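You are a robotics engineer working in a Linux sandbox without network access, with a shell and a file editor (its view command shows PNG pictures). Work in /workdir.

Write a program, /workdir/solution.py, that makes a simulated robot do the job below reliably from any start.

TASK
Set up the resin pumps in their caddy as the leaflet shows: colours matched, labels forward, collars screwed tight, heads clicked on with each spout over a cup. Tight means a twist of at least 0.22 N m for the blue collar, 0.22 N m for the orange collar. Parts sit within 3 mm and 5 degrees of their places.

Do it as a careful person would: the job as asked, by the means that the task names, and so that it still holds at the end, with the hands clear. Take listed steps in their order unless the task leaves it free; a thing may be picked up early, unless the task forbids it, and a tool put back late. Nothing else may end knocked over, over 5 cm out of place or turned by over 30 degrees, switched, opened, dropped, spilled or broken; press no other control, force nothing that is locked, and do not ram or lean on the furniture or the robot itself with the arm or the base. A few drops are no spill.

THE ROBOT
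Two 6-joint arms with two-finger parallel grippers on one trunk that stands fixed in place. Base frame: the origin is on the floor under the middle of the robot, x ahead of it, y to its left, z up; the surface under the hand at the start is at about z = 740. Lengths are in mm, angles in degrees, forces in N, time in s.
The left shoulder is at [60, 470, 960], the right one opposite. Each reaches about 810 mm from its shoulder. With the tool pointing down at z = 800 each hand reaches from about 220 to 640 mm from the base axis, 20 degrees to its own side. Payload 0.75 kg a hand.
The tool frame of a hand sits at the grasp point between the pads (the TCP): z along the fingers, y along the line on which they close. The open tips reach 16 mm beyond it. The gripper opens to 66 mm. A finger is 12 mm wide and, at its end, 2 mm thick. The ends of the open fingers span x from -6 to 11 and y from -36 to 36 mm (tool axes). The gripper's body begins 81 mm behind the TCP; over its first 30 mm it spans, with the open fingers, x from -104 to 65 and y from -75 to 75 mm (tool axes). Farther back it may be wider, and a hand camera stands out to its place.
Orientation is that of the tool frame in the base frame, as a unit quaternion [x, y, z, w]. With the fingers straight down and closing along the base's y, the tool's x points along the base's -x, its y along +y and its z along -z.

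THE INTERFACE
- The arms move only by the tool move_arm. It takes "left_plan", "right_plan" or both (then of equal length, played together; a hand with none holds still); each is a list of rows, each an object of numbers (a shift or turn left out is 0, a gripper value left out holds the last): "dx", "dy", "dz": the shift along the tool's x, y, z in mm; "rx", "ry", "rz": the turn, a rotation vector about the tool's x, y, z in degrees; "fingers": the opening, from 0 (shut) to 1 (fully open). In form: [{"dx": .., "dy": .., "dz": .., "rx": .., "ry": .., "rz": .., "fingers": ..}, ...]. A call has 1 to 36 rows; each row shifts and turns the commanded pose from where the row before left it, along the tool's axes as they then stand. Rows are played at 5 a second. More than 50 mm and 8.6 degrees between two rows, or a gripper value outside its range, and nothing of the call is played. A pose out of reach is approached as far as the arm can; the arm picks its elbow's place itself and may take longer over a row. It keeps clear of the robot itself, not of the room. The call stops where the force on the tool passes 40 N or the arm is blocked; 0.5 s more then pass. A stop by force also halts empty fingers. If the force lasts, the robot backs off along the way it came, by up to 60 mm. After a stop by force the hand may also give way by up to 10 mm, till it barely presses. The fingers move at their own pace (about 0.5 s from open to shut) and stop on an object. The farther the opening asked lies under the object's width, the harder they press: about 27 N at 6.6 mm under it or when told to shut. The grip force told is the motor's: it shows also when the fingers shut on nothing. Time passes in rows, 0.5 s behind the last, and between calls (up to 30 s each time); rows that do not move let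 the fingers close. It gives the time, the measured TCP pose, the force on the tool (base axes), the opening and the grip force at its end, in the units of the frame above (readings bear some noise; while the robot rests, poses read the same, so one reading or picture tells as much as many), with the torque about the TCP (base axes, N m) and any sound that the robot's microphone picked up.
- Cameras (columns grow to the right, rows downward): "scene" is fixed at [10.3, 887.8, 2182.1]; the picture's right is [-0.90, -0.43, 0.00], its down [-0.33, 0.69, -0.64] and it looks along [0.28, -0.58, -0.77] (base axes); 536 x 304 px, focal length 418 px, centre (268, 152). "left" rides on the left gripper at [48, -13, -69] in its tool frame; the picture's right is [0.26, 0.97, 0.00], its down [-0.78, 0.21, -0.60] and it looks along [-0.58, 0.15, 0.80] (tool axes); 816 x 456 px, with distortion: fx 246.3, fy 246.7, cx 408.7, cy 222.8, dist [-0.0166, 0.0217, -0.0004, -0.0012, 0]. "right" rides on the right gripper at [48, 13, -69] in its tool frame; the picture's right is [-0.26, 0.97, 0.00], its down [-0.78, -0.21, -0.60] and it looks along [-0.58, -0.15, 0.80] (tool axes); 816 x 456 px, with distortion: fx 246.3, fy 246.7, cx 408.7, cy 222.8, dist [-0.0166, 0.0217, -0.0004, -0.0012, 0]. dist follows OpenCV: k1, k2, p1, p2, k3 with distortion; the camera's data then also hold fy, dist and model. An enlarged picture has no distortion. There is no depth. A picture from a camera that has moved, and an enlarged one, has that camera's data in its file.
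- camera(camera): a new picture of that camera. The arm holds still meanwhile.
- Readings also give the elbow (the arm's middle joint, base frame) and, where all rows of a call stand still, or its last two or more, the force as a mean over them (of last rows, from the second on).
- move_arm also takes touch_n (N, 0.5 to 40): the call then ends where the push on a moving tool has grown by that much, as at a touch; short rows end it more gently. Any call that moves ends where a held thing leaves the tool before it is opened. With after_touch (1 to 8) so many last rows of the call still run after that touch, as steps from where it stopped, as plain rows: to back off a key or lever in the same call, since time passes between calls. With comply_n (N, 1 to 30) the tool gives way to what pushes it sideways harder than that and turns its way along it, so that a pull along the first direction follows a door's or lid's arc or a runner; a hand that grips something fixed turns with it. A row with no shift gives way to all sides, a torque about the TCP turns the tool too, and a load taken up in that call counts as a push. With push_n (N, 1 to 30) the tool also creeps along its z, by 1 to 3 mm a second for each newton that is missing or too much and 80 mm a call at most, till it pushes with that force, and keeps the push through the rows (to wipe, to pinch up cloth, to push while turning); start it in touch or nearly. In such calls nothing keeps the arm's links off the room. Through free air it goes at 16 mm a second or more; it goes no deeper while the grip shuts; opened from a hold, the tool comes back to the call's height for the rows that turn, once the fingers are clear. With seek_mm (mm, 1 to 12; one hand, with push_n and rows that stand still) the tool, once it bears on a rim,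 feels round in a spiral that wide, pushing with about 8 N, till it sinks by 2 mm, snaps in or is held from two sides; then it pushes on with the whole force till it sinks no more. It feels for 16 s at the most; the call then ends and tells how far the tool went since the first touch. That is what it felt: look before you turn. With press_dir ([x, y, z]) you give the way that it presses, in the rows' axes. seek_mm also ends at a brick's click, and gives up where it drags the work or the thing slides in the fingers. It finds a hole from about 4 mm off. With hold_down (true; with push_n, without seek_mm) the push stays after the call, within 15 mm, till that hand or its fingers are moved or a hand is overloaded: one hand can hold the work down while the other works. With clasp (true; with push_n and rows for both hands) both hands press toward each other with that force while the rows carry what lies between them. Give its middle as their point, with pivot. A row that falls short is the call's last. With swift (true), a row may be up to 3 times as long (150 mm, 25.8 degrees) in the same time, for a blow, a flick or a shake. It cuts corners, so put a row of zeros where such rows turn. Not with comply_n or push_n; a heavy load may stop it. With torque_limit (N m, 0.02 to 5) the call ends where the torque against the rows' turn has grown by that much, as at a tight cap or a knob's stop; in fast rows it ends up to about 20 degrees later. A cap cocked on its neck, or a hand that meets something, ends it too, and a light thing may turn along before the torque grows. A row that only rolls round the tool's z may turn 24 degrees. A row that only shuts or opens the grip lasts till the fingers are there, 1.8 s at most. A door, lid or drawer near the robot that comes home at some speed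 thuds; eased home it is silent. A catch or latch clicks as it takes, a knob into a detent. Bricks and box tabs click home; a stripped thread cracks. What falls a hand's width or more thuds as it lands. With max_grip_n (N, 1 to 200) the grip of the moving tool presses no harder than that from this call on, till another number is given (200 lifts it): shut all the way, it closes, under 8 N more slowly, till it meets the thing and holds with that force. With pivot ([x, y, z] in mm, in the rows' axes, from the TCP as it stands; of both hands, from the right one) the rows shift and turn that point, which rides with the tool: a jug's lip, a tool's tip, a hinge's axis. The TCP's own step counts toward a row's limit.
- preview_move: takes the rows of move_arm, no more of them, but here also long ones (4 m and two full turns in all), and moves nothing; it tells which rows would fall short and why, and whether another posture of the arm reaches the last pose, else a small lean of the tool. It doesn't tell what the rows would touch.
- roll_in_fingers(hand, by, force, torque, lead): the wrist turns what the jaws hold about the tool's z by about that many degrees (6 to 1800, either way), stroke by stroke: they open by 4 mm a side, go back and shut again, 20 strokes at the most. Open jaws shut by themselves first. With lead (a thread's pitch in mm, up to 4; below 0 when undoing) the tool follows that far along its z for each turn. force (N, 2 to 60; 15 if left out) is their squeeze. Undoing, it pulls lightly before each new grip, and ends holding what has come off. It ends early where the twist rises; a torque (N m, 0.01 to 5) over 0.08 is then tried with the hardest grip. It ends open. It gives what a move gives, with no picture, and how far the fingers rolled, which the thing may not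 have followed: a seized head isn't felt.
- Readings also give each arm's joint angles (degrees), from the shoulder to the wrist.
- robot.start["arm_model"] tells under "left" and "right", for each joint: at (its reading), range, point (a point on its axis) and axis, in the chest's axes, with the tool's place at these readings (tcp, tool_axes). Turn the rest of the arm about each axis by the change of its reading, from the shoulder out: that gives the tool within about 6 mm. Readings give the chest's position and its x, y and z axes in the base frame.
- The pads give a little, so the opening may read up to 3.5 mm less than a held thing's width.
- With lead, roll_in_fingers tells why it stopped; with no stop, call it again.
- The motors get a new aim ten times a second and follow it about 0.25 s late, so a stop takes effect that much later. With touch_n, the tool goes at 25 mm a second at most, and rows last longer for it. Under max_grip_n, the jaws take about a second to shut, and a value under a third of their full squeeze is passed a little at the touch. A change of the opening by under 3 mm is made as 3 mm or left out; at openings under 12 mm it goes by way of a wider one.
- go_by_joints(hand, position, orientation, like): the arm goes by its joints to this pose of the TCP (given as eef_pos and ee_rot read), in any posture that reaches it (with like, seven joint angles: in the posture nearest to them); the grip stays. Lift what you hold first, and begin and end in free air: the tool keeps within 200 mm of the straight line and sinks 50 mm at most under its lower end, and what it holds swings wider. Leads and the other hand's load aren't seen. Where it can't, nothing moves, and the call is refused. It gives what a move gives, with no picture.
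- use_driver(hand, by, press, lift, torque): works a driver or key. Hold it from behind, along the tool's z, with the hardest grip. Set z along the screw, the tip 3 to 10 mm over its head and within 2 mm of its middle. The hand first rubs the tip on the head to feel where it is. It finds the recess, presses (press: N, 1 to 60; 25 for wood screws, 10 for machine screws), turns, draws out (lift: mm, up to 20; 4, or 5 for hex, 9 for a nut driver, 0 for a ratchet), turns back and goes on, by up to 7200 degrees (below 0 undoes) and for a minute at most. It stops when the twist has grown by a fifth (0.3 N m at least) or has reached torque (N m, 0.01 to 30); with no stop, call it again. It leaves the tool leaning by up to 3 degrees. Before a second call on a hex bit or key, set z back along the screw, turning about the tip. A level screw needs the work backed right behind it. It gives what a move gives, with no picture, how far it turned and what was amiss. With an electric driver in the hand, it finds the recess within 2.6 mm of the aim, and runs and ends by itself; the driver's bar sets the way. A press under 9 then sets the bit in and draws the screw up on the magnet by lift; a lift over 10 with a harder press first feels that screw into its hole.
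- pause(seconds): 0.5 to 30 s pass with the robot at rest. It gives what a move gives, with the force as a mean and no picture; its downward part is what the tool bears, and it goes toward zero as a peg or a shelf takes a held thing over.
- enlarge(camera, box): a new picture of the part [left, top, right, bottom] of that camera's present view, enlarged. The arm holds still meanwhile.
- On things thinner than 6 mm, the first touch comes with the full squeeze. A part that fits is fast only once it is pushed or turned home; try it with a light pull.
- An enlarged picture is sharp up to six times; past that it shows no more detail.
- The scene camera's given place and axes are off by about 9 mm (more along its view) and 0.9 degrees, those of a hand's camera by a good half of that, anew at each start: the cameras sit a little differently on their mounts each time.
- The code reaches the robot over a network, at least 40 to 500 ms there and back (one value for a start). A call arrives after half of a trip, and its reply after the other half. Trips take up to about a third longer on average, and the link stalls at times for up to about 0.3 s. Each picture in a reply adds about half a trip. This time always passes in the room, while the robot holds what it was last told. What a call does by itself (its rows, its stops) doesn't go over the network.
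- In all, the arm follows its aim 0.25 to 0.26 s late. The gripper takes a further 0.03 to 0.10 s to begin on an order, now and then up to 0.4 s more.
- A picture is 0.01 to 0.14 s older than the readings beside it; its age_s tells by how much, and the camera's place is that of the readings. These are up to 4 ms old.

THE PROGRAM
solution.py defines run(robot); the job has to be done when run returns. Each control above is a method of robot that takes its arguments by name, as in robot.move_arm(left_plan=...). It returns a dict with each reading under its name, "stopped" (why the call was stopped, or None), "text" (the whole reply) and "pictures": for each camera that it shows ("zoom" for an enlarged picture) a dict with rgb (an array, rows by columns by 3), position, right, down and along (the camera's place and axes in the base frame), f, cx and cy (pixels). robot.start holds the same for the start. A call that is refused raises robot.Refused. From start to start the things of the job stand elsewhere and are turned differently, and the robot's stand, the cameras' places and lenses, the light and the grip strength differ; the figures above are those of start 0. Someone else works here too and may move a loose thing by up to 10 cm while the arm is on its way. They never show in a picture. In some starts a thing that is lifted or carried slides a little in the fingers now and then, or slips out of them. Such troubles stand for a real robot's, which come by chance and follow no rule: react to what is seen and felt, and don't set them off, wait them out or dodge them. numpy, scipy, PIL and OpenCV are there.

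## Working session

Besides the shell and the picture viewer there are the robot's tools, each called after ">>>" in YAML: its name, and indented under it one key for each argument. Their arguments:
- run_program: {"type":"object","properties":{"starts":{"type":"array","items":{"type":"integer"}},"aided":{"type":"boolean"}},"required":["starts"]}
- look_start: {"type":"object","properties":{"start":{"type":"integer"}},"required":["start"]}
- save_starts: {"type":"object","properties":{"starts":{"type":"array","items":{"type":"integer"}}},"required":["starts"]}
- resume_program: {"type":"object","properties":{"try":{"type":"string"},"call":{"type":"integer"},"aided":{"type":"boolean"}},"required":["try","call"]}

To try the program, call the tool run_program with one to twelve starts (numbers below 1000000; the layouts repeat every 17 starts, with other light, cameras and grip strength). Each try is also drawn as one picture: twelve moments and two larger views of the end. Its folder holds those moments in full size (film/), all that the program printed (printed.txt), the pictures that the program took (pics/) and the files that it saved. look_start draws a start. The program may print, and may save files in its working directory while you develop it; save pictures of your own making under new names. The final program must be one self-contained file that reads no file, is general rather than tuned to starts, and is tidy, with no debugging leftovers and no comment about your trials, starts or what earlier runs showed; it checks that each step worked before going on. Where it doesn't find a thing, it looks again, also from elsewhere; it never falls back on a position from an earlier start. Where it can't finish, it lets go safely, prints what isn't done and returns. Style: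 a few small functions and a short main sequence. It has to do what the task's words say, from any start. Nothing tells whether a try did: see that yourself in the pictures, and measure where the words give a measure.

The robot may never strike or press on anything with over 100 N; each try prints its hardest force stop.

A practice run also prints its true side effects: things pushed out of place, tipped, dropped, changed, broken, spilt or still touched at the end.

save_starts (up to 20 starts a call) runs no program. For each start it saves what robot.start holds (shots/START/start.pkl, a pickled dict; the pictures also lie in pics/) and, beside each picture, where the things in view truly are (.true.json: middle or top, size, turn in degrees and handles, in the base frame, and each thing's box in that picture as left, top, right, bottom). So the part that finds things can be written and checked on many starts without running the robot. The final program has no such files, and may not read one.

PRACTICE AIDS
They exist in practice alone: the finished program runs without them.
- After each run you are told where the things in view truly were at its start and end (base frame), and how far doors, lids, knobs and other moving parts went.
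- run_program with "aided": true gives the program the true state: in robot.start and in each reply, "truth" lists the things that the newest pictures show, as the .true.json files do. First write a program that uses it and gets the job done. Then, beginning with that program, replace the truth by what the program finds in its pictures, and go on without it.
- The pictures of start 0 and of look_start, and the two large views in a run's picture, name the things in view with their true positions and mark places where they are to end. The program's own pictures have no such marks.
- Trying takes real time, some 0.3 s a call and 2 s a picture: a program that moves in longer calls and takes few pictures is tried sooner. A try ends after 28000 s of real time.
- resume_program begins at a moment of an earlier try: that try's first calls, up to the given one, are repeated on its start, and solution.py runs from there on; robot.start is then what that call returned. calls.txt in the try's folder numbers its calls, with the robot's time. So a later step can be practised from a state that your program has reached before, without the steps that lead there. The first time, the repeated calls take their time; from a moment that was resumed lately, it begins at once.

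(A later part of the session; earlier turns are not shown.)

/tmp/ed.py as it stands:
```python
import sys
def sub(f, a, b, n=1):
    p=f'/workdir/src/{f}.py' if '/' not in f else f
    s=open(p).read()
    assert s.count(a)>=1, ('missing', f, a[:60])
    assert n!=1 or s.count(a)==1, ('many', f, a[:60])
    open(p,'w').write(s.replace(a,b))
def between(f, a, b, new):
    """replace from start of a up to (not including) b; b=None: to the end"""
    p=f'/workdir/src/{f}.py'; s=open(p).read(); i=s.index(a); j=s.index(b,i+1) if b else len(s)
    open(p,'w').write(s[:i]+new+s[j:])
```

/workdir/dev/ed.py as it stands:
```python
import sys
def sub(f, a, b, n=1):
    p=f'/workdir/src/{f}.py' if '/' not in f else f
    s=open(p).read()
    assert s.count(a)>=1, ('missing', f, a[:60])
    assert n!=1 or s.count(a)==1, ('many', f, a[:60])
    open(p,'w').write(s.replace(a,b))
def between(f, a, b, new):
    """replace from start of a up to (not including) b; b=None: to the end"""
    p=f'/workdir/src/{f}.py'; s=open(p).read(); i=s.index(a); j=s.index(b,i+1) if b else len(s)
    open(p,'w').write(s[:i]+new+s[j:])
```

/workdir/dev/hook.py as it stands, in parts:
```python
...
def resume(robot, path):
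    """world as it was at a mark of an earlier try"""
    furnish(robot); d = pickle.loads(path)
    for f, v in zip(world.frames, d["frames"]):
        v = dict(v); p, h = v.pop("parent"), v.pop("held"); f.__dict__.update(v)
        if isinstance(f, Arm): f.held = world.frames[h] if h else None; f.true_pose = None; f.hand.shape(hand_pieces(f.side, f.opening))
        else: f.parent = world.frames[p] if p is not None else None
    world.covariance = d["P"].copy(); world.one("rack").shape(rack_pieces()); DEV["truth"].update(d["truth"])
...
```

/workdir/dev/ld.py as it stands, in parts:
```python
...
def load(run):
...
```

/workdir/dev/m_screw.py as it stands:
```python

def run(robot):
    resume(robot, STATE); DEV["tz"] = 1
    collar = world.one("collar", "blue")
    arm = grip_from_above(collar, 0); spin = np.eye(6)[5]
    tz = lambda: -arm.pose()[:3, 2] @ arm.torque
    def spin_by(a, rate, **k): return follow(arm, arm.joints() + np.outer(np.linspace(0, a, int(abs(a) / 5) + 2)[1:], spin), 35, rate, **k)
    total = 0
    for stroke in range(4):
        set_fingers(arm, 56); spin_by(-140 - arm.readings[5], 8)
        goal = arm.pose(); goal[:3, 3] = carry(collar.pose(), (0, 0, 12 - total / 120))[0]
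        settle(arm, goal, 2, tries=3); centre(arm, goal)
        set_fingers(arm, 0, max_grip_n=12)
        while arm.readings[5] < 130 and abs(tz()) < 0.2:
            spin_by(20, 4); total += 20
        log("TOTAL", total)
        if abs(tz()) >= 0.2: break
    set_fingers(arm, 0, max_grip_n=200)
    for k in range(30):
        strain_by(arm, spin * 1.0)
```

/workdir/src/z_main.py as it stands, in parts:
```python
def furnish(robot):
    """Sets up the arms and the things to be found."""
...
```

```bash
cd /workdir && cat src/i_hands.py src/j_steps.py src/z_main.py
```

```text
# ---------------------------------------------------------------- taking and letting go

def has_moved(thing, before):
    change = untwist(inv(before) @ thing.pose())
    return norm(thing.middle() - carry(before, thing.centre)) > 14 or norm(change[3:]) > 14


def close_on(arm, thing, grip, width, posture):
    """Goes to a posture short of the grip, looks, moves in and pinches the thing."""
    before = thing.pose()
    make_way(arm)
    go(arm, posture, opening_for(width))
    for short in (BACK_OFF, 0.55 * BACK_OFF):
        settle(arm, thing.pose() @ grip @ shift(z=-short), 3, tries=2)
        if not recognise(arm, thing) or has_moved(thing, before):
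            raise Trouble(f"the {thing} is not where it was")
    settle(arm, thing.pose() @ grip @ shift(z=-short), 2.5, tries=2)
    if settle(arm, thing.pose() @ grip, 2.2, tries=4, blocked=7) < 5:
        centre(arm, thing.pose() @ grip)
        set_fingers(arm, 0, max_grip_n=SQUEEZE[thing.kind])
        if -7 < arm.opening - width < 5:
            return
    thing.loosen(spread(5, 5) if thing.kind in LIES else FLAT / 5)
    let_go(arm, opening_for(width))
    raise Trouble(f"the fingers did not get hold of the {thing}")


def hold(arm, thing, grip):
    """From now on the thing goes with this hand."""
    thing.put(arm.pose() @ inv(grip), spread(2, 3), arm)
    arm.held, arm.width = thing, arm.opening


def still_holds(arm):
    return arm.opening > arm.width - 5


def check_grip(arm, *also):
    """Measures how the held thing sits in the fingers, and gives the picture, which takes in these points too."""
    thing = arm.held
    if not still_holds(arm):
        raise Trouble(f"the {thing} has slipped out of the fingers")
    thing.loosen(spread(1.5, 2))
    picture = photograph(arm, np.vstack([thing.marks(100, 15), *also]))
    if not (confirm(picture, thing) or refit(picture, thing)):
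        raise Trouble(f"the {thing} does not show in the fingers")
    return picture


def let_go(arm, opening):
    """Opens the fingers and draws them back."""
    set_fingers(arm, opening)
    if arm.held and arm.held.parent is arm:
        arm.held.put(arm.held.pose(), spread(3, 4))
    arm.held = None
    slide(arm, arm.pose() @ shift(z=-BACK_OFF))


def pick_up(thing, options, grip):
    arm, (pose, width) = options.arm, options.grips.one(grip)
    close_on(arm, thing, pose, width, options.q[0][grip])
    hold(arm, thing, pose)
    slide(arm, shift(z=LIFT[thing.kind]) @ arm.pose(), 10)
    check_grip(arm)


def hand_over(giver, grip, width):
    """Passes what one hand holds to the other, which takes it with this grip."""
    thing, taker = giver.held, giver.other()
    offering, waiting = meeting(giver, thing, grip)
    go(giver, offering)
    check_grip(giver)
    close_on(taker, thing, grip, width, waiting)
    hold(taker, thing, grip)
    let_go(giver, opening_for(giver.width))
    check_grip(taker)
    park(giver)


def press(arm, point, force):
    """Pushes straight down at this point of the tool with about this force, and eases off again; gives the reply."""
    levers = np.degrees(arm.screws(carry(arm.pose(), point)[0])[2]) / 1000
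    change = -force * levers / JOINT_STIFFNESS
    reply = strain_by(arm, change)
    if not reply["stopped"]:
        strain_by(arm, -change)
    return reply


def call_watcher(arm, spot):
    """Brings the other hand's camera to look at a spot from the side; tells whether it could."""
    watcher, own = arm.other(), spot - arm.camera.pose()[:3, 3]
    with contextlib.suppress(Trouble):
        go(watcher, viewpoint(watcher, spot, 160, 65, [own], arm.held), FULL_OPENING)
        return True


def compare(arm, place, watched):
    """Measures the held thing against the base of its place."""
    thing = arm.held
    seat = carry(place.pose(), thing.corners[thing.corners[:, 2] > -20] * 1.2)
    pictures = [check_grip(arm, seat)]
    if watched:
        pictures.append(photograph(arm.other(), np.vstack([thing.marks(100, 10), seat])))
        confirm(pictures[1], thing)
    if place.base and not sum(confirm(picture, place.base) for picture in pictures):
        before = place.base.pose()
        if not recognise(arm.other() if watched else arm, place.base) or has_moved(place.base, before):
            raise Trouble(f"the {place.base} is not where it was")


def wiggle(arm, point):
    """Moves this point of the tool round a small spiral and back to its middle."""
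    angles = np.arange(0, 1100, 45)
    spiral = carry(turn("z", angles), [(1, 0, 0)])[:, 0] * np.interp(angles, (0, 900, 1080), (1.5, 4.5, 0))[:, None]
    follow(arm, [fine_step(arm, point, aside, weights=(4, 4, 0.2)) for aside in spiral], 2, 1)


def ease_down(arm, goal, point, rim):
    """Lowers the tool towards goal in small steps till it bears on something; gives how far it stays above.

    Till it is past the rim, the wrist steers it; where it catches on something, it is wiggled once.
    """
    def miss():
        return (carry(goal, point) - carry(arm.pose(), point))[0]

    pressed, limit, waited = 0, 5, 0
    while miss()[2] < 1.5 and (pressed < limit or limit == 5 and miss()[2] < -3):
        height, steering, sink = -miss()[2], 0.7 * (-miss()[2] > rim - 3 and pressed < 3), 0
        if pressed >= limit:
            wiggle(arm, point)
            limit = 7
        else:
            waited = waited + 1 if height < rim + 7 and steering * norm(miss()[:2]) > 1 and waited < 2 else 0
            sink, turning = 0 if waited else 3, untwist(goal @ inv(arm.pose()))[3:] * steering
            move = np.r_[miss()[:2] * steering, -sink]
            if follow(arm, [fine_step(arm, point, move, turning, (4, 4, 1 if sink else 0.2), sink > 0)]):
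                raise Trouble(f"the {arm.name} hand was stopped")
        pressed = max(pressed + sink - (height + miss()[2]), 0)
    if pressed > 3:
        strain_by(arm, np.eye(6)[1] * (pressed - 1) / arm.screws(arm.pose()[:3, 3])[2, 1])
    return -miss()[2]


def set_down(arm, place):
    """Lowers the held thing into its place, looking at both on the way."""
    thing = arm.held
    grips = Grips(inv(thing.local)[None], [arm.width], place.extra[:, None])
    options = Options(arm, thing, place.pose(), place.heights[0], grips)
    heading = next(options.ranked(), None)
    if heading is None:
        raise Trouble(f"the {thing} cannot be set down as it is held")
    make_way(arm)
    go(arm, options.q[2][heading])
    watched = place.base and call_watcher(arm, place.pose()[:3, 3] + 20 * UP)

    def goal():
        return place.pose() @ turn("z", HEADINGS[heading[0]]) @ inv(thing.local)

    for heights in (place.heights, place.heights[-1:], place.heights[-1:]):
        for height in heights:
            compare(arm, place, watched)
            settle(arm, shift(z=height) @ goal(), 2.5, carry(thing.local, -height * UP), tries=2, blocked=8)
        compare(arm, place, watched)
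        above = ease_down(arm, goal(), thing.local[:3, 3], height - 10)
        if above < 4 or not place.base:
            return
        slide(arm, shift(z=height - above) @ arm.pose())
    raise Trouble(f"the {thing} does not go into its place")


def carry_towards(thing, goal):
    """Takes a thing to its place or, failing that, to where it can be taken better; gives the arm that holds it there."""
    _, options, grip, second, place = plan_transfer(thing, goal)
    arm = options.arm
    pick_up(thing, options, grip)
    if second:
        hand_over(arm, *options.grips.one(second))
        arm = arm.other()
    set_down(arm, place)
    return arm, place is goal


def lay_aside(arm):
    """Lifts what the hand holds and stands it in a free place."""
    thing = arm.held
    with contextlib.suppress(Trouble):
        slide(arm, shift(z=LIFT[thing.kind]) @ arm.pose())
    for place in rest_places(thing):
        with contextlib.suppress(Trouble):
            if still_holds(arm):
                return set_down(arm, place)


def recover():
    """Empties the hands after a step has gone wrong."""
    for arm in world.arms:
        thing = arm.held
        if thing:
            if still_holds(arm):
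                lay_aside(arm)
            lost = not still_holds(arm)
            with contextlib.suppress(Trouble):
                let_go(arm, opening_for(arm.width))
            thing.known = not lost


# ---------------------------------------------------------------- drawing the caddy within reach

WORK_PLACE = np.array([335.0, -75.0, 180.0])


def flat_pose(place):
    return shift(place[..., 0], place[..., 1], TABLE) @ turn("z", place[..., 2])


def caddy_grips():
    """Grips on the two inner pocket walls together, and for a long reach on one outer wall."""
    y, flip, lean, side = combos((12, 28, 44), (90, -90), range(-40, 41, 10), (-14, -7, 0, 7, 14))
    tips = turn("y", 180 + lean) @ turn("x", side) @ shift(z=-13)
    both = shift(0, y, 24 + np.abs(side) / 3) @ turn("z", flip) @ tips
    one = [shift(x, y, 25) @ turn("z", flip) @ tips for x in (-86, 86)]
    cost = np.abs(side) / 5 + np.abs(lean) / 40 + np.abs(y - 28) / 30
    return Grips(np.vstack([both] + one), np.repeat([52.5, 4.8, 4.8], len(y)), np.r_[cost, cost + 9, cost + 9], [0])


def caddy_way(caddy, room):
    """Poses along which the caddy slides to the work place, as clear of other things as can be."""
    start = np.r_[caddy.pose()[:2, 3], WORK_PLACE[2] + wrap(yaw_of(caddy.pose()) - WORK_PLACE[2])]
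    rim, draw = caddy.pieces[0].skin(14), np.random.default_rng(0)
    rim = rim[(rim[:, 2] < 8) & (np.abs(rim[:, :2] / (110, 75)).max(1) > 0.9)]
    best, least = np.array([start + (WORK_PLACE - start) * share for share in (0, 0.3, 0.6, 1)]), np.inf
    for trial in range(600):
        stops = best + draw.normal(size=(4, 3)) * np.outer((0, 1, 1, 0.3), (1, 1, 0.6)) * trial * (600 - trial) / 4000
        path = np.vstack([np.linspace(a, b, 12, endpoint=False) for a, b in zip(stops, stops[1:])] + [stops[-1]])
        points = carry(flat_pose(path), rim)
        gaps = np.minimum(room.tree.query(points, distance_upper_bound=30)[0], points[..., 0] - STAND_FRONT).min(1)
        cost = (8 * np.maximum(ramp(gaps, 30, 0) - ramp(gaps[0], 30, 0) * (gaps[0] < 20) / 2, 0).max() ** 2 + 4 * ramp(gaps, 30, 0).mean()
                + norm(np.diff(stops, axis=0) * (1, 1, 1.5), axis=1).sum() / 150 + norm((stops[-1] - WORK_PLACE) / (15, 20, 8)) ** 2)
        if cost < least:
            best, least, way = stops, cost, path
    return flat_pose(way)


def follow_range(arm, room, poses, posture, opening):
    """The joint angles for as many of these tool poses as the arm can go through from a posture."""
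    path = arm.inverse(poses, np.sign(posture[4]))
    good = np.isfinite(strain(path)) & (np.abs(np.diff(np.vstack([posture, path]), axis=0)).max(1) < 25)
    path = path[:np.r_[good, False].argmin()]
    return path[:np.r_[room.clearance(path, opening) > 6, False].argmin()] if len(path) else path


def drag_caddy(caddy):
    """Takes the caddy by its pocket walls as far along its way as one grip allows; tells whether it was there."""
    arm = nearer_arm(caddy.middle())
    options = Options(arm, caddy, caddy.pose(), 10, caddy_grips())
    way = caddy_way(caddy, options.room)
    if norm(untwist(inv(caddy.pose()) @ way[-1]) / (22, 22, 99, 99, 99, 10)) < 1:
        return True
    choices = []
    for grip in itertools.islice(options.ranked(), 60):
        width = options.grips.widths[grip[1]]
        path = follow_range(arm, options.room, way @ options.grips.poses[grip], options.q[1][grip], width)
        if len(path) > 3:
            choices.append((options.costs[grip] + strain(path).mean() - 12 * len(path) / len(way), grip, width, len(path)))
    if not choices:
        raise Trouble("the caddy is out of reach")
    _, grip, width, count = min(choices)
    close_on(arm, caddy, options.grips.poses[grip], width, options.q[0][grip])
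    way = way[:count if width > 10 else min(count, 12)]
    poses = way @ inv(way[0]) @ arm.pose()
    if not follow(arm, arm.inverse(poses, np.sign(arm.joints()[4])), 8, 3):
        slide(arm, poses[-1], 8)
    relax(arm)
    T = arm.pose() @ inv(options.grips.poses[grip])
    caddy.put(flat_pose(np.r_[T[:2, 3], yaw_of(T)]), FLAT / 3)
    let_go(arm, opening_for(width))
    locate(caddy, 1, arm)
    return False


# ---------------------------------------------------------------- the steps of the leaflet

COLLAR_RESTING, COLLAR_HOME = -3.7, -9.7
HEAD_HOME = 24.0


def label_of(bottle):
    """The colour of a bottle's label and the turn that brings it to the front, if it has been seen."""
    face, colour = np.unravel_index(bottle.labels[:, :2].argmax(), (4, 2))
    if bottle.labels[face, colour] > max(12, bottle.labels[face, 2]):
        return COLOURS[colour], turn("z", -90 * face)


def learn_label(bottle):
    """Looks at a bottle from one side after another till its label shows."""
    directions = []
    while len(directions) < 4 and not label_of(bottle):
        arm = nearer_arm(bottle.middle())
        directions.append(view(arm, bottle, 55, directions))
        recognise(arm, bottle)
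    return label_of(bottle)


def place_for(thing, colour):
    """Where the leaflet puts a thing; None for a bottle whose label does not show."""
    caddy = world.one("caddy")
    if thing.kind == "bottle":
        if not learn_label(thing):
            return None
        thing.colour, front = label_of(thing)
        return Place(thing, caddy, shift(*POCKET[thing.colour], CADDY_FLOOR) @ front, (48, 34))
    if thing.kind == "cup":
        return Place(thing, caddy, shift(*RING[colour], CADDY_FLOOR), (32, 18))
    if thing.kind == "pump":
        return Place(thing, world.one("bottle", colour), shift(z=BOTTLE_HEIGHT), (140, 26))
    pump = world.one("pump", colour)
    if thing.kind == "collar":
        return Place(thing, pump, shift(z=COLLAR_RESTING), (54, 34, 16))
    forward = turn("z", yaw_of(caddy.pose()) - 90 - yaw_of(pump.pose()))
    return Place(thing, pump, shift(z=HEAD_HOME) @ forward, (32, 22))


def misplacement(thing, place):
    """How far a thing is from its place: aside and above in mm, tilted and turned in degrees."""
    T = inv(place.pose()) @ thing.pose()
    return norm(T[:2, 3]), T[2, 3], angle_between(T[:3, 2], UP), yaw_of(T) * (SYMMETRY[thing.kind] > 0)


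def sits(thing, place):
    aside, above, tilted, turned = misplacement(thing, place)
    log("SITS", thing, np.array([aside, above, tilted, turned]))
    return aside < 4.5 and above < (8 if thing.kind in ("collar", "head") else 3.5) and tilted < 8 and abs(turned) < 30


def install(thing, colour=None):
    """Brings a thing into its place and sees that it sits there."""
    for _ in range(5):
        locate(thing, 1)
        place = place_for(thing, colour)
        if place and sits(thing, place):
            return thing.put(thing.pose(), spread(0.5, 0.5), place.base)
        arm, arrived = carry_towards(thing, place)
        if arrived and thing.kind == "head":
            press(arm, 20)
        let_go(arm, opening_for(arm.width))
    raise Trouble(f"the {thing} does not get to its place")


def grip_from_above(thing, site):
    """Pinches a thing that sits in its place with the tool along its axis; gives the arm."""
    height, width = GRIP_SITES[thing.kind][site][:2]
    grips = Grips((shift(z=height) @ turn("y", 180))[None], [width])
    choices = []
    for arm in world.arms:
        options = Options(arm, thing, thing.pose(), 0, grips)
        choices += [(options.costs[grip] + abs(options.q[1][grip][5]) / 90, options, grip) for grip in options.ranked()]
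    if not choices:
        raise Trouble(f"the {thing} cannot be reached from above")
    _, options, grip = min(choices, key=lambda choice: choice[0])
    close_on(options.arm, thing, *grips.one(grip), options.q[0][grip])
    return options.arm


def tighten(collar):
    arm = grip_from_above(collar, 0)
    for _ in range(3):
        reply = command("roll_in_fingers", hand=arm.name, by=1080, force=15, torque=0.3, lead=3)
        log("ROLL", reply["text"][-400:] if 0 else "", {k: v for k, v in reply.items() if not k.startswith(("left", "right", "text", "pict", "truth", "chest"))})
        if "twist" in reply["text"]:
            break
    arm.aim = None
    let_go(arm, opening_for(36))
    collar.loosen(spread(4, 3))
    locate(collar, 1)
    sits(collar, place_for(collar, collar.colour))


def bring_caddy():
    caddy = world.one("caddy")
    for _ in range(6):
        if drag_caddy(caddy):
            return
    raise Trouble("the caddy does not come within reach")


def attempt(step, *arguments):
    """Does a step, and does it again from the beginning if it goes wrong."""
    for tries_left in (3, 2, 1, 0):
        try:
            return step(*arguments)
        except Trouble as trouble:
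            print(trouble)
            recover()
            if not tries_left:
                raise


def furnish(robot):
    """Sets up the arms and the things to be found."""
    world.begin(robot)
    world.arms += [Arm("left", 1), Arm("right", -1)]
    world.things += [Thing("caddy", caddy_pieces()), Thing("leaflet", leaflet_pieces()),
                     Thing("rack", rack_pieces(*COLOURS)), Thing("board", board_pieces())]
    for colour in COLOURS:
        world.things += [Thing("bottle", bottle_pieces()), Thing("pump", pump_pieces(colour), colour),
                         Thing("collar", collar_pieces(colour), colour), Thing("head", head_pieces(colour), colour),
                         Thing("cup", cup_pieces())]


def assemble():
    attempt(bring_caddy)
    for bottle in sorted(world.all("bottle"), key=lambda bottle: bottle.middle()[0]):
        attempt(install, bottle)
    for colour in COLOURS:
        attempt(install, world.one("pump", colour), colour)
    for colour in COLOURS:
        attempt(install, world.one("collar", colour), colour)
        attempt(tighten, world.one("collar", colour))
    for colour in COLOURS:
        attempt(install, world.one("head", colour), colour)
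    for cup, colour in zip(world.all("cup"), COLOURS):
        attempt(install, cup, colour)


def run(robot):
    furnish(robot)
    survey()
    assemble()
    for arm in world.arms:
        park(arm)
```

```bash
cd /workdir/dev && python3 - <<'P'
from ed import *
import inspect
print(inspect.getsource(sub))
s=open('hook.py').read()
s=s.replace('''    furnish(robot); d = pickle.loads(path)
''','''    robot.start["pictures"] = dict(robot.start.get("pictures") or {})
    for n in ("left", "right"):
        if n not in robot.start["pictures"]: robot.start["pictures"][n] = dict(rgb=np.zeros((456, 816, 3), np.uint8), f=246.3, cx=408.7, cy=222.8)
    furnish(robot); d = pickle.loads(path)
''')
open('hook.py','w').write(s)
P
cd /workdir; dev/mkres 017_start11 400 dev/m_screw.py; cat dev/lg dev/ls_; ls runs | tail
```

```text
def sub(f, a, b, n=1):
    p=f'/workdir/src/{f}.py' if '/' not in f else f
    s=open(p).read()
    assert s.count(a)>=1, ('missing', f, a[:60])
    assert n!=1 or s.count(a)==1, ('many', f, a[:60])
    open(p,'w').write(s.replace(a,b))

2131 solution.py
#!/bin/bash
# lg run from to : compact log
awk -v a=${2:-0} -v b=${3:-99999} '{n=substr($1,2)+0} n>=a && n<=b' /workdir/runs/$1/log.txt | grep -v 'settle\|>> ease\|>> refit' | sed -e 's/ t[0-9]*\]/]/; s/move_arm //; s/  */ /g; s/\[ /[/g; s/ {} / /; s/ err / /; s/fused //' | cut -c1-${W:-170}
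#!/bin/bash
# ls_ run [from] [to] : outline of a log
awk -v a=${2:-0} -v b=${3:-99999} '{n=substr($1,2)+0} n>=a && n<=b' /workdir/runs/$1/log.txt | grep -E '>> (install|tighten|hand_over|wiggle|recover|drag|scan|click|aim)|<< (plan|ease|refit)|!! (install|tighten|bring|click|aim)|SITS|ROLL|real|sound|heard|click' | sed -e 's/ t[0-9]*\]/]/; s/  */ /g; s/\[ /[/g; s/>> //; s/<< //; s/ cpu .*//; s/ease_down/ease/' | cut -c1-${W:-150} | awk '{k=$2; if (k=="scan" && last=="scan") next; last=k; if (k=="install"||k=="tighten"||k=="!!") printf "\n"; printf "%s ", $0}'; echo
016_start0
016_start11
016_start2
017_start0
017_start11
017_start2
017_start7
018_start11
019_start11
020_start11
```

>>> resume_program:
  try: "017_start11"
  call: 400
  aided: true

```text
start 11: the program ran to its end; ended at 846 s after 110 calls; force stops 0; side effects: pu collar blue is still touched; picture: runs/021_start11/film.png
truly, at the start (base frame, mm): pump caddy middle [570.0, -106.0, 760.0], turned -90.0 degrees; square resin bottle middle [579.0, 102.0, 812.0], turned -85.0 degrees; blue pump middle [595.0, -378.0, 830.0], turned -85.0 degrees; dosing cup middle [474.0, 111.0, 769.0], turned -56.0 degrees; square hardener bottle middle [495.0, 236.0, 812.0], turned 156.0 degrees; orange pump middle [588.0, -298.0, 830.0], turned -85.0 degrees; dosing cup middle [415.0, 212.0, 769.0], turned -12.0 degrees; blue collar middle [402.0, -257.0, 754.0], turned -13.0 degrees; blue pump head middle [369.0, -458.0, 752.0], turned -138.0 degrees; orange collar middle [602.0, -443.0, 755.0], turned 12.0 degrees; orange pump head middle [515.0, -400.0, 769.0], turned -64.0 degrees; bottle board middle [507.0, 137.0, 744.0], turned -94.0 degrees; pump board middle [517.0, -344.0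, 806.0], turned -85.0 degrees; leaflet middle [762.0, -18.0, 873.0], turned -89.0 degrees
truly, at the end (base frame, mm): pump caddy middle [336.0, -93.0, 760.0], turned -177.0 degrees; square resin bottle middle [390.0, -122.0, 823.0], turned -177.0 degrees; blue pump middle [388.0, -123.0, 845.0], turned -23.0 degrees; dosing cup middle [474.0, 111.0, 769.0], turned -56.0 degrees; square hardener bottle middle [283.0, -123.0, 820.0], turned -177.0 degrees; orange pump middle [284.0, -122.0, 842.0], turned -176.0 degrees; dosing cup middle [415.0, 212.0, 769.0], turned -12.0 degrees; blue collar middle [387.0, -127.0, 882.0], turned -128.0 degrees; blue pump head middle [369.0, -458.0, 752.0], turned -138.0 degrees; pump board middle [516.0, -348.0, 806.0], turned -84.0 degrees; bottle board middle [507.0, 137.0, 744.0], turned -94.0 degrees; leaflet middle [762.0, -18.0, 873.0], turned -89.0 degrees
```

```bash
cd /workdir; W=230 dev/lg 021_start11 | cut -c1-230
```

```text
[1] right 24 [396.2, -122.0, 944.4] F [-5.1, -4.4, 0.2] w 55.4 Tz 0.08 q6 1.9 
[2] right 4 [394.7, -121.1, 940.4] F [1.9, 0.5, 3.5] w 55.4 Tz 0.06 q6 1.3 
[3] right 3 [394.2, -122.0, 936.2] F [1.6, 1.6, 3.4] w 55.4 Tz 0.09 q6 1.2 
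[4] PIC 1 right f 692
[4] blue collar q 0.88 seen 0.88 chi 1 [6.8 -3.2 1.1] tilt 0/0 yaw -102/-115
[5] right 4 [392.6, -121.6, 917.6] F [1.4, 0.9, 3.1] w 55.4 Tz -0.06 q6 1.3 
[6] PIC 2 right f 618
[6] blue collar q 0.85 seen 0.88 chi 4 [6.7 -3. 1.1] tilt 1/0 yaw -102/-115
[7] right 5 [393.0, -120.8, 892.3] F [1.5, 1.9, 3.9] w 55.4 Tz 0.01 q6 1.6 
[8] right 2 {'max_grip_n': 200} [392.9, -120.9, 891.9] F [0.2, -0.3, 4.0] w 33.9 Tz -0.00 q6 1.6 
[9] right 2 [392.7, -121.2, 891.8] F [0.5, -0.2, 3.4] w 56.2 Tz -0.08 q6 1.6 
[10] right 20 [392.9, -121.9, 889.4] F [1.4, 1.2, 2.0] w 56.2 Tz 0.06 q6 -140.2 
[11] right 2 {'max_grip_n': 12} [392.0, -121.6, 889.2] F [-5.0, -4.6, -0.3] w 35.1 Tz 0.11 q6 -140.2 
[12] right 8 [391.9, -121.6, 889.1] F [-3.7, -4.4, 0.4] w 35.1 Tz -0.14 q6 -120.1 
[13] right 7 [392.3, -121.3, 888.8] F [3.7, 3.5, 2.1] w 35.1 Tz -0.09 q6 -100.0 
[14] right 7 [392.3, -121.3, 888.7] F [5.2, 3.9, 3.1] w 35.1 Tz -0.11 q6 -79.8 
[15] right 7 [391.9, -121.3, 888.7] F [3.4, 1.8, 1.2] w 35.1 Tz -0.17 q6 -60.2 
[16] right 7 [392.0, -121.5, 888.2] F [4.8, 4.8, 3.5] w 35.1 Tz -0.08 q6 -40.0 
[17] right 7 [391.7, -121.7, 888.1] F [2.6, 1.7, 1.9] w 35.1 Tz -0.12 q6 -20.1 
[18] right 7 [390.8, -122.2, 888.6] F [-4.7, -5.3, -0.5] w 35.1 Tz -0.11 q6 -0.2 
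[19] right 7 [391.1, -121.1, 888.1] F [-1.5, -1.4, 0.0] w 35.1 Tz -0.10 q6 19.8 
[20] right 7 [390.6, -121.3, 888.1] F [0.0, -0.6, 1.8] w 35.1 Tz -0.09 q6 39.8 
[21] right 7 [390.9, -121.1, 887.9] F [0.5, -0.8, -0.4] w 35.1 Tz -0.10 q6 60.0 
[22] right 7 [391.1, -121.3, 887.7] F [-0.7, 0.5, 0.6] w 35.1 Tz -0.08 q6 79.8 
[23] right 7 [391.7, -121.1, 887.5] F [2.2, 2.7, 1.6] w 35.1 Tz -0.11 q6 99.9 
[24] right 7 [391.7, -121.2, 887.4] F [2.0, 1.1, 0.2] w 35.1 Tz -0.13 q6 119.8 
[25] right 7 [391.5, -121.5, 887.4] F [-0.5, -0.4, 0.9] w 35.1 Tz -0.14 q6 139.7 
[25] TOTAL 280
[26] right 2 [390.7, -122.3, 887.6] F [-2.4, -3.1, -0.5] w 56.2 Tz -0.05 q6 140.2 
[27] right 36 [391.6, -121.7, 887.3] F [2.4, 3.4, 1.5] w 56.2 Tz 0.03 q6 -140.1 
[28] right 2 [391.6, -121.3, 887.2] F [3.9, 3.3, 1.2] w 56.2 Tz 0.03 q6 -140.2 
[29] right 2 {'max_grip_n': 12} [390.8, -121.6, 887.0] F [6.0, 3.5, 2.8] w 34.3 Tz -0.01 q6 -140.6 
[30] right 8 [390.3, -121.1, 887.0] F [0.0, -0.1, -0.4] w 34.3 Tz -0.14 q6 -120.4 
[31] right 7 [390.4, -120.5, 886.8] F [-0.4, 1.1, 0.1] w 34.3 Tz -0.11 q6 -100.4 
[32] right 7 [390.5, -121.0, 887.1] F [1.4, 0.5, -0.6] w 34.3 Tz -0.15 q6 -80.3 
[33] right 7 [390.7, -120.7, 887.0] F [0.7, 1.2, -0.2] w 34.3 Tz -0.14 q6 -60.3 
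[34] right 7 [390.8, -120.7, 887.0] F [-1.5, -1.8, -0.9] w 34.3 Tz -0.10 q6 -40.2 
[35] right 7 [390.7, -120.8, 886.9] F [-1.6, -1.4, 0.5] w 34.3 Tz -0.06 q6 -20.0 
[36] right 7 [390.4, -120.7, 886.9] F [1.4, 1.7, 0.8] w 34.3 Tz -0.12 q6 -0.4 
[37] right 7 [390.0, -120.9, 886.8] F [-0.8, -0.7, 0.4] w 34.3 Tz -0.10 q6 19.8 
[38] right 7 [389.9, -121.1, 887.1] F [-4.5, -4.6, 0.2] w 34.3 Tz -0.12 q6 39.6 
[39] right 7 [390.3, -121.2, 887.1] F [2.4, 1.5, 0.7] w 34.3 Tz -0.08 q6 59.8 
[40] right 7 [390.4, -121.2, 887.1] F [0.4, -0.3, -0.2] w 34.3 Tz -0.09 q6 79.8 
[41] right 7 [390.7, -121.1, 886.8] F [-1.3, -0.3, 0.4] w 34.3 Tz -0.11 q6 99.8 
[42] right 7 [390.8, -121.4, 886.6] F [2.2, 0.4, 0.0] w 34.3 Tz -0.11 q6 119.4 
[43] right 7 [390.6, -121.6, 886.4] F [-1.0, -1.2, 1.1] w 34.3 Tz -0.09 q6 139.9 
[43] TOTAL 560
[44] right 2 [391.2, -121.4, 886.3] F [4.4, 4.6, 1.1] w 56.2 Tz 0.01 q6 139.9 
[45] right 36 [390.8, -122.3, 886.1] F [-1.8, -1.7, -0.3] w 56.2 Tz 0.08 q6 -139.9 
[46] right 2 [390.7, -122.2, 886.1] F [-1.6, -1.1, -0.1] w 56.2 Tz 0.04 q6 -140.1 
[47] right 2 {'max_grip_n': 12} [390.7, -121.9, 886.1] F [0.1, -0.3, 0.2] w 34.7 Tz -0.03 q6 -140.2 
[48] right 8 [390.7, -121.0, 886.0] F [1.5, 1.0, 0.1] w 34.7 Tz -0.07 q6 -120.0 
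[49] right 7 [390.2, -120.6, 886.1] F [2.0, 0.6, 0.4] w 34.7 Tz -0.13 q6 -100.4 
[50] right 7 [390.2, -120.3, 886.1] F [-0.4, -0.8, 0.1] w 35.1 Tz -0.13 q6 -80.3 
[51] right 7 [390.2, -120.4, 886.2] F [-1.4, -0.6, -0.4] w 35.1 Tz -0.14 q6 -60.0 
[52] right 7 [390.3, -120.6, 886.2] F [-0.5, -1.2, 0.2] w 35.1 Tz -0.09 q6 -39.8 
[53] right 7 [390.6, -121.0, 886.1] F [1.8, 1.1, 0.5] w 35.1 Tz -0.15 q6 -20.3 
[54] right 7 [390.1, -121.0, 886.1] F [0.2, -0.5, -0.3] w 35.1 Tz -0.11 q6 -0.3 
[55] right 7 [389.8, -120.8, 886.1] F [2.5, 2.4, 0.1] w 34.7 Tz -0.04 q6 20.0 
[56] right 7 [390.5, -121.1, 886.1] F [3.3, 1.6, 1.4] w 34.7 Tz -0.06 q6 40.2 
[57] right 7 [390.5, -121.4, 886.1] F [-0.2, -0.6, 0.9] w 34.7 Tz -0.10 q6 59.9 
[58] right 7 [390.4, -121.6, 886.1] F [1.8, 1.6, -0.2] w 34.3 Tz -0.14 q6 79.9 
[59] right 7 [390.7, -121.7, 886.3] F [-3.4, -3.6, -0.2] w 34.3 Tz -0.11 q6 99.9 
[60] right 7 [390.6, -121.7, 886.2] F [-0.4, 0.3, -0.4] w 34.3 Tz -0.12 q6 119.8 
[61] right 7 [390.7, -121.8, 886.1] F [0.1, -0.7, 0.1] w 34.3 Tz -0.10 q6 139.8 
[61] TOTAL 840
[62] right 2 [390.8, -122.0, 886.0] F [1.2, 0.2, 0.4] w 56.2 Tz -0.03 q6 140.1 
[63] right 36 [390.5, -122.2, 885.7] F [-0.7, -0.4, -0.6] w 56.2 Tz 0.05 q6 -139.8 
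[64] right 2 [390.5, -122.2, 885.7] F [-0.1, -0.4, 0.1] w 56.2 Tz 0.10 q6 -139.9 
[65] right 2 {'max_grip_n': 12} [390.2, -121.8, 885.7] F [0.4, -0.8, 0.6] w 35.1 Tz -0.05 q6 -140.4 
[66] right 8 [390.3, -120.9, 885.8] F [-0.1, 0.1, -0.1] w 35.1 Tz -0.13 q6 -120.5 
[67] right 7 [390.1, -120.6, 885.9] F [-1.1, 0.0, 0.6] w 35.1 Tz -0.10 q6 -100.4 
[68] right 7 [390.1, -120.3, 886.0] F [-0.1, 0.0, 0.5] w 35.1 Tz -0.13 q6 -80.4 
[69] right 7 [390.3, -120.3, 886.0] F [0.1, -0.2, -0.2] w 35.1 Tz -0.14 q6 -60.3 
[70] right 7 [390.4, -120.5, 886.1] F [-0.8, 1.1, -0.3] w 35.1 Tz -0.16 q6 -40.4 
[71] right 7 [390.4, -120.8, 886.1] F [1.3, 0.2, 0.3] w 35.1 Tz -0.11 q6 -20.4 
[72] right 7 [389.9, -120.8, 886.1] F [1.1, 1.3, -0.8] w 35.1 Tz -0.11 q6 -0.4 
[73] right 7 [390.0, -120.7, 885.9] F [4.5, 3.6, 0.8] w 35.1 Tz -0.08 q6 19.9 
[74] right 7 [390.0, -120.8, 886.0] F [3.7, 2.7, 0.4] w 35.1 Tz -0.11 q6 39.8 
[75] right 7 [390.5, -121.3, 885.8] F [4.4, 3.9, -0.1] w 35.1 Tz -0.08 q6 59.7 
[76] right 7 [390.6, -121.8, 885.9] F [0.0, -0.2, -0.2] w 35.1 Tz -0.12 q6 79.5 
[77] right 7 [390.7, -121.8, 885.8] F [2.1, -0.2, -0.4] w 35.1 Tz -0.06 q6 99.9 
[78] right 7 [391.3, -121.9, 885.8] F [3.6, 3.1, 0.9] w 34.7 Tz -0.10 q6 119.6 
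[79] right 7 [390.4, -120.8, 885.8] F [1.3, 0.2, -0.2] w 34.7 Tz -0.21 q6 139.3 
[79] TOTAL 1120
[80] right 2 {'max_grip_n': 200} [390.5, -121.0, 885.9] F [-1.8, -2.9, -0.8] w 34.3 Tz -0.29 q6 139.7 
[81] right 3 [390.4, -121.1, 885.9] F [-1.9, -2.2, 0.4] w 34.3 Tz -0.34 q6 140.6 
[82] right 3 [390.5, -120.9, 885.8] F [5.2, 5.4, 1.2] w 34.3 Tz -0.32 q6 141.4 
[83] right 3 [390.6, -120.9, 885.8] F [-1.2, -1.3, -0.3] w 34.3 Tz -0.43 q6 141.8 
[84] right 3 [390.6, -120.8, 885.9] F [-0.5, -0.8, -0.4] w 34.7 Tz -0.43 q6 143.5 
[85] right 3 [390.6, -120.8, 885.9] F [-0.5, -1.2, 0.1] w 34.7 Tz -0.41 q6 144.0 
[86] right 3 [390.5, -120.6, 886.0] F [-0.3, -1.0, -0.4] w 34.7 Tz -0.42 q6 145.0 
[87] right 3 [390.6, -120.7, 886.1] F [-1.6, -1.4, 0.1] w 34.3 Tz -0.15 q6 146.7 
[88] right 3 [390.7, -120.7, 886.2] F [-0.9, -1.2, -0.3] w 34.3 Tz -0.27 q6 147.3 
[89] right 3 [390.8, -120.8, 886.3] F [-1.3, -1.8, -0.4] w 34.3 Tz -0.30 q6 148.6 
[90] right 3 [390.9, -120.6, 886.3] F [3.9, 3.7, 0.0] w 34.3 Tz -0.25 q6 149.3 
[91] right 3 [391.4, -120.5, 886.4] F [3.3, 2.6, 0.1] w 33.9 Tz -0.31 q6 150.8 
[92] right 3 [391.5, -120.4, 886.5] F [2.1, 2.3, 0.0] w 33.9 Tz -0.22 q6 151.8 
[93] right 3 [391.7, -120.2, 886.5] F [3.0, 3.8, 0.5] w 33.5 Tz -0.28 q6 152.4 
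[94] right 3 [391.8, -120.2, 886.5] F [2.7, 3.0, -0.5] w 33.5 Tz -0.26 q6 153.6 
[95] right 3 [391.9, -120.2, 886.6] F [2.9, 1.5, 0.6] w 33.5 Tz -0.33 q6 154.5 
[96] right 3 [392.2, -119.9, 886.4] F [6.6, 6.5, 0.6] w 33.5 Tz -0.33 q6 155.0 
[97] right 3 [392.1, -120.4, 886.6] F [3.8, 1.6, -1.0] w 33.5 Tz -0.38 q6 156.3 
[98] right 3 [392.3, -120.0, 886.6] F [5.9, 5.9, 0.2] w 33.5 Tz -0.34 q6 157.6 
[99] right 3 [392.1, -120.2, 886.7] F [0.7, 0.6, 0.3] w 33.5 Tz -0.39 q6 158.0 
[100] right 3 [392.2, -120.1, 886.8] F [4.0, 2.6, -0.7] w 33.5 Tz -0.34 q6 159.2 
[101] right 3 [392.3, -119.7, 886.7] F [6.7, 6.6, 0.7] w 33.5 Tz -0.41 q6 160.2 
[102] right 3 [391.7, -120.4, 887.2] F [0.0, -2.4, -0.1] w 33.5 Tz -0.37 q6 161.4 
[103] right 3 [392.0, -120.5, 887.3] F [3.4, 3.1, 0.6] w 33.1 Tz -0.23 q6 162.5 
[104] right 3 [392.1, -120.5, 887.3] F [2.7, 3.2, 0.3] w 33.1 Tz -0.27 q6 163.4 
[105] right 3 [392.5, -120.2, 887.1] F [5.8, 5.1, 1.4] w 33.1 Tz -0.28 q6 164.3 
[106] right 3 [392.5, -121.2, 887.5] F [1.8, 1.7, 1.3] w 32.4 Tz -0.26 q6 165.7 
[107] right 3 [392.8, -120.9, 887.5] F [2.9, 1.5, 0.7] w 32.0 Tz -0.09 q6 167.2 
[108] right 3 [393.0, -120.2, 887.3] F [7.7, 6.5, 1.8] w 32.0 Tz -0.18 q6 167.6 
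[109] right 3 [392.9, -121.1, 887.5] F [-0.6, -0.9, -0.9] w 31.6 Tz -0.16 q6 169.0 
[110] right 3 [392.8, -121.1, 887.6] F [0.1, -0.1, -0.7] w 31.6 Tz -0.28 q6 169.3 
[110] real 146 cpu 3
```

```bash
cd /workdir; python3 - <<'P'
import pickle,glob,numpy as np
for f in sorted(glob.glob('runs/*/calls.pkl')):
    try: c,s=pickle.load(open(f,'rb'))
    except Exception as e: continue
    if not c: continue
    print(f, [round(max(r.get(h+'_finger_force',0) for n,k,r in c),1) for h in ('left','right')])
P
python3 - <<'P'
import pickle,sys
d=pickle.load(open('/workdir/runs/021_start11/end.pkl','rb'))
for n in ('blue collar','blue pump','square resin bottle'): print(d['truth'][n])
c,s=pickle.load(open('/workdir/runs/021_start11/calls.pkl','rb'))
print(c[85][2]['text'])
P
tail -3 runs/021_start11/calls.txt | cut -c1-200; ls runs/021_start11 | head -20
```

```text
runs/014_start3/calls.pkl [0.2, 0.3]
runs/014_start4/calls.pkl [0.3, 0.2]
runs/015_start4/calls.pkl [0.2, 0.2]
runs/016_start0/calls.pkl [27.4, 27.2]
runs/016_start11/calls.pkl [0.2, 0.2]
runs/016_start2/calls.pkl [33.6, 33.4]
runs/017_start0/calls.pkl [27.8, 27.6]
runs/017_start11/calls.pkl [24.6, 24.4]
runs/017_start2/calls.pkl [33.7, 33.3]
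runs/017_start7/calls.pkl [31.6, 31.2]
runs/018_start11/calls.pkl [0.1, 0.1]
runs/019_start11/calls.pkl [0.2, 0.2]
runs/020_start11/calls.pkl [0.1, 0.1]
runs/021_start11/calls.pkl [0.3, 23.7]
[{'name': 'blue collar', 'centre': [387.0, -127.0, 882.0], 'size': [36.0, 36.0, 18.0], 'yaw': -128.0, 'tilt': 5, 'foot_top_z': [872.0, 893.0]}]
[{'name': 'blue pump', 'centre': [388.0, -123.0, 845.0], 'size': [26.0, 26.0, 156.0], 'yaw': -23.0, 'tilt': 5, 'foot_top_z': [766.0, 924.0]}]
[{'name': 'square resin bottle', 'centre': [390.0, -122.0, 823.0], 'size': [56.0, 56.0, 128.0], 'yaw': -177.0, 'tilt': 5, 'foot_top_z': [756.0, 890.0]}]
time: 817.1
left_eef_pos: [261.8, 484.0, 996.9]
left_ee_rot: [0.024, 1.0, 0.006, -0.014]
left_force: [0.6, 0.4, -0.1]
left_mean force: [0.15, 0.23, 0.11]
left_ft_torque: [-0.01, -0.01, 0.0]
left_gripper_width: 65.5
left_finger_force: 0.2
left_joint angles: [-3.2, -27.7, 0.0, 128.6, -0.8, 80.7, -5.8]
left_elbow: [-27.0, 464.9, 1253.0]
right_eef_pos: [390.5, -120.6, 886.0]
right_ee_rot: [0.766, 0.642, -0.024, -0.016]
right_force: [-0.3, -1.0, -0.4]
right_mean force: [0.15, -0.88, 0.17]
right_ft_torque: [0.02, -0.21, 0.42]
right_gripper_width: 34.7
right_finger_force: 23.7
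right_joint angles: [45.7, 31.3, 0.0, 78.1, 2.3, 73.0, 145.0]
right_elbow: [204.9, -322.1, 1185.0]
right joints allow a turn about the tool's z of: [30.0, -320.0]
chest position: [0.2, -0.2, 960.0]
chest axes: [[1.0, 0.0, -0.0001], [0.0, 1.0, 0.0], [0.0001, 0.0, 1.0]]
stops so far: 1
508 844.0 s move_arm
509 845.2 s move_arm
510 846.4 s move_arm
calls.pkl
calls.txt
end.pkl
film
film.png
log.txt
p001.pkl
p002.pkl
pics
printed.txt
solution.py
```

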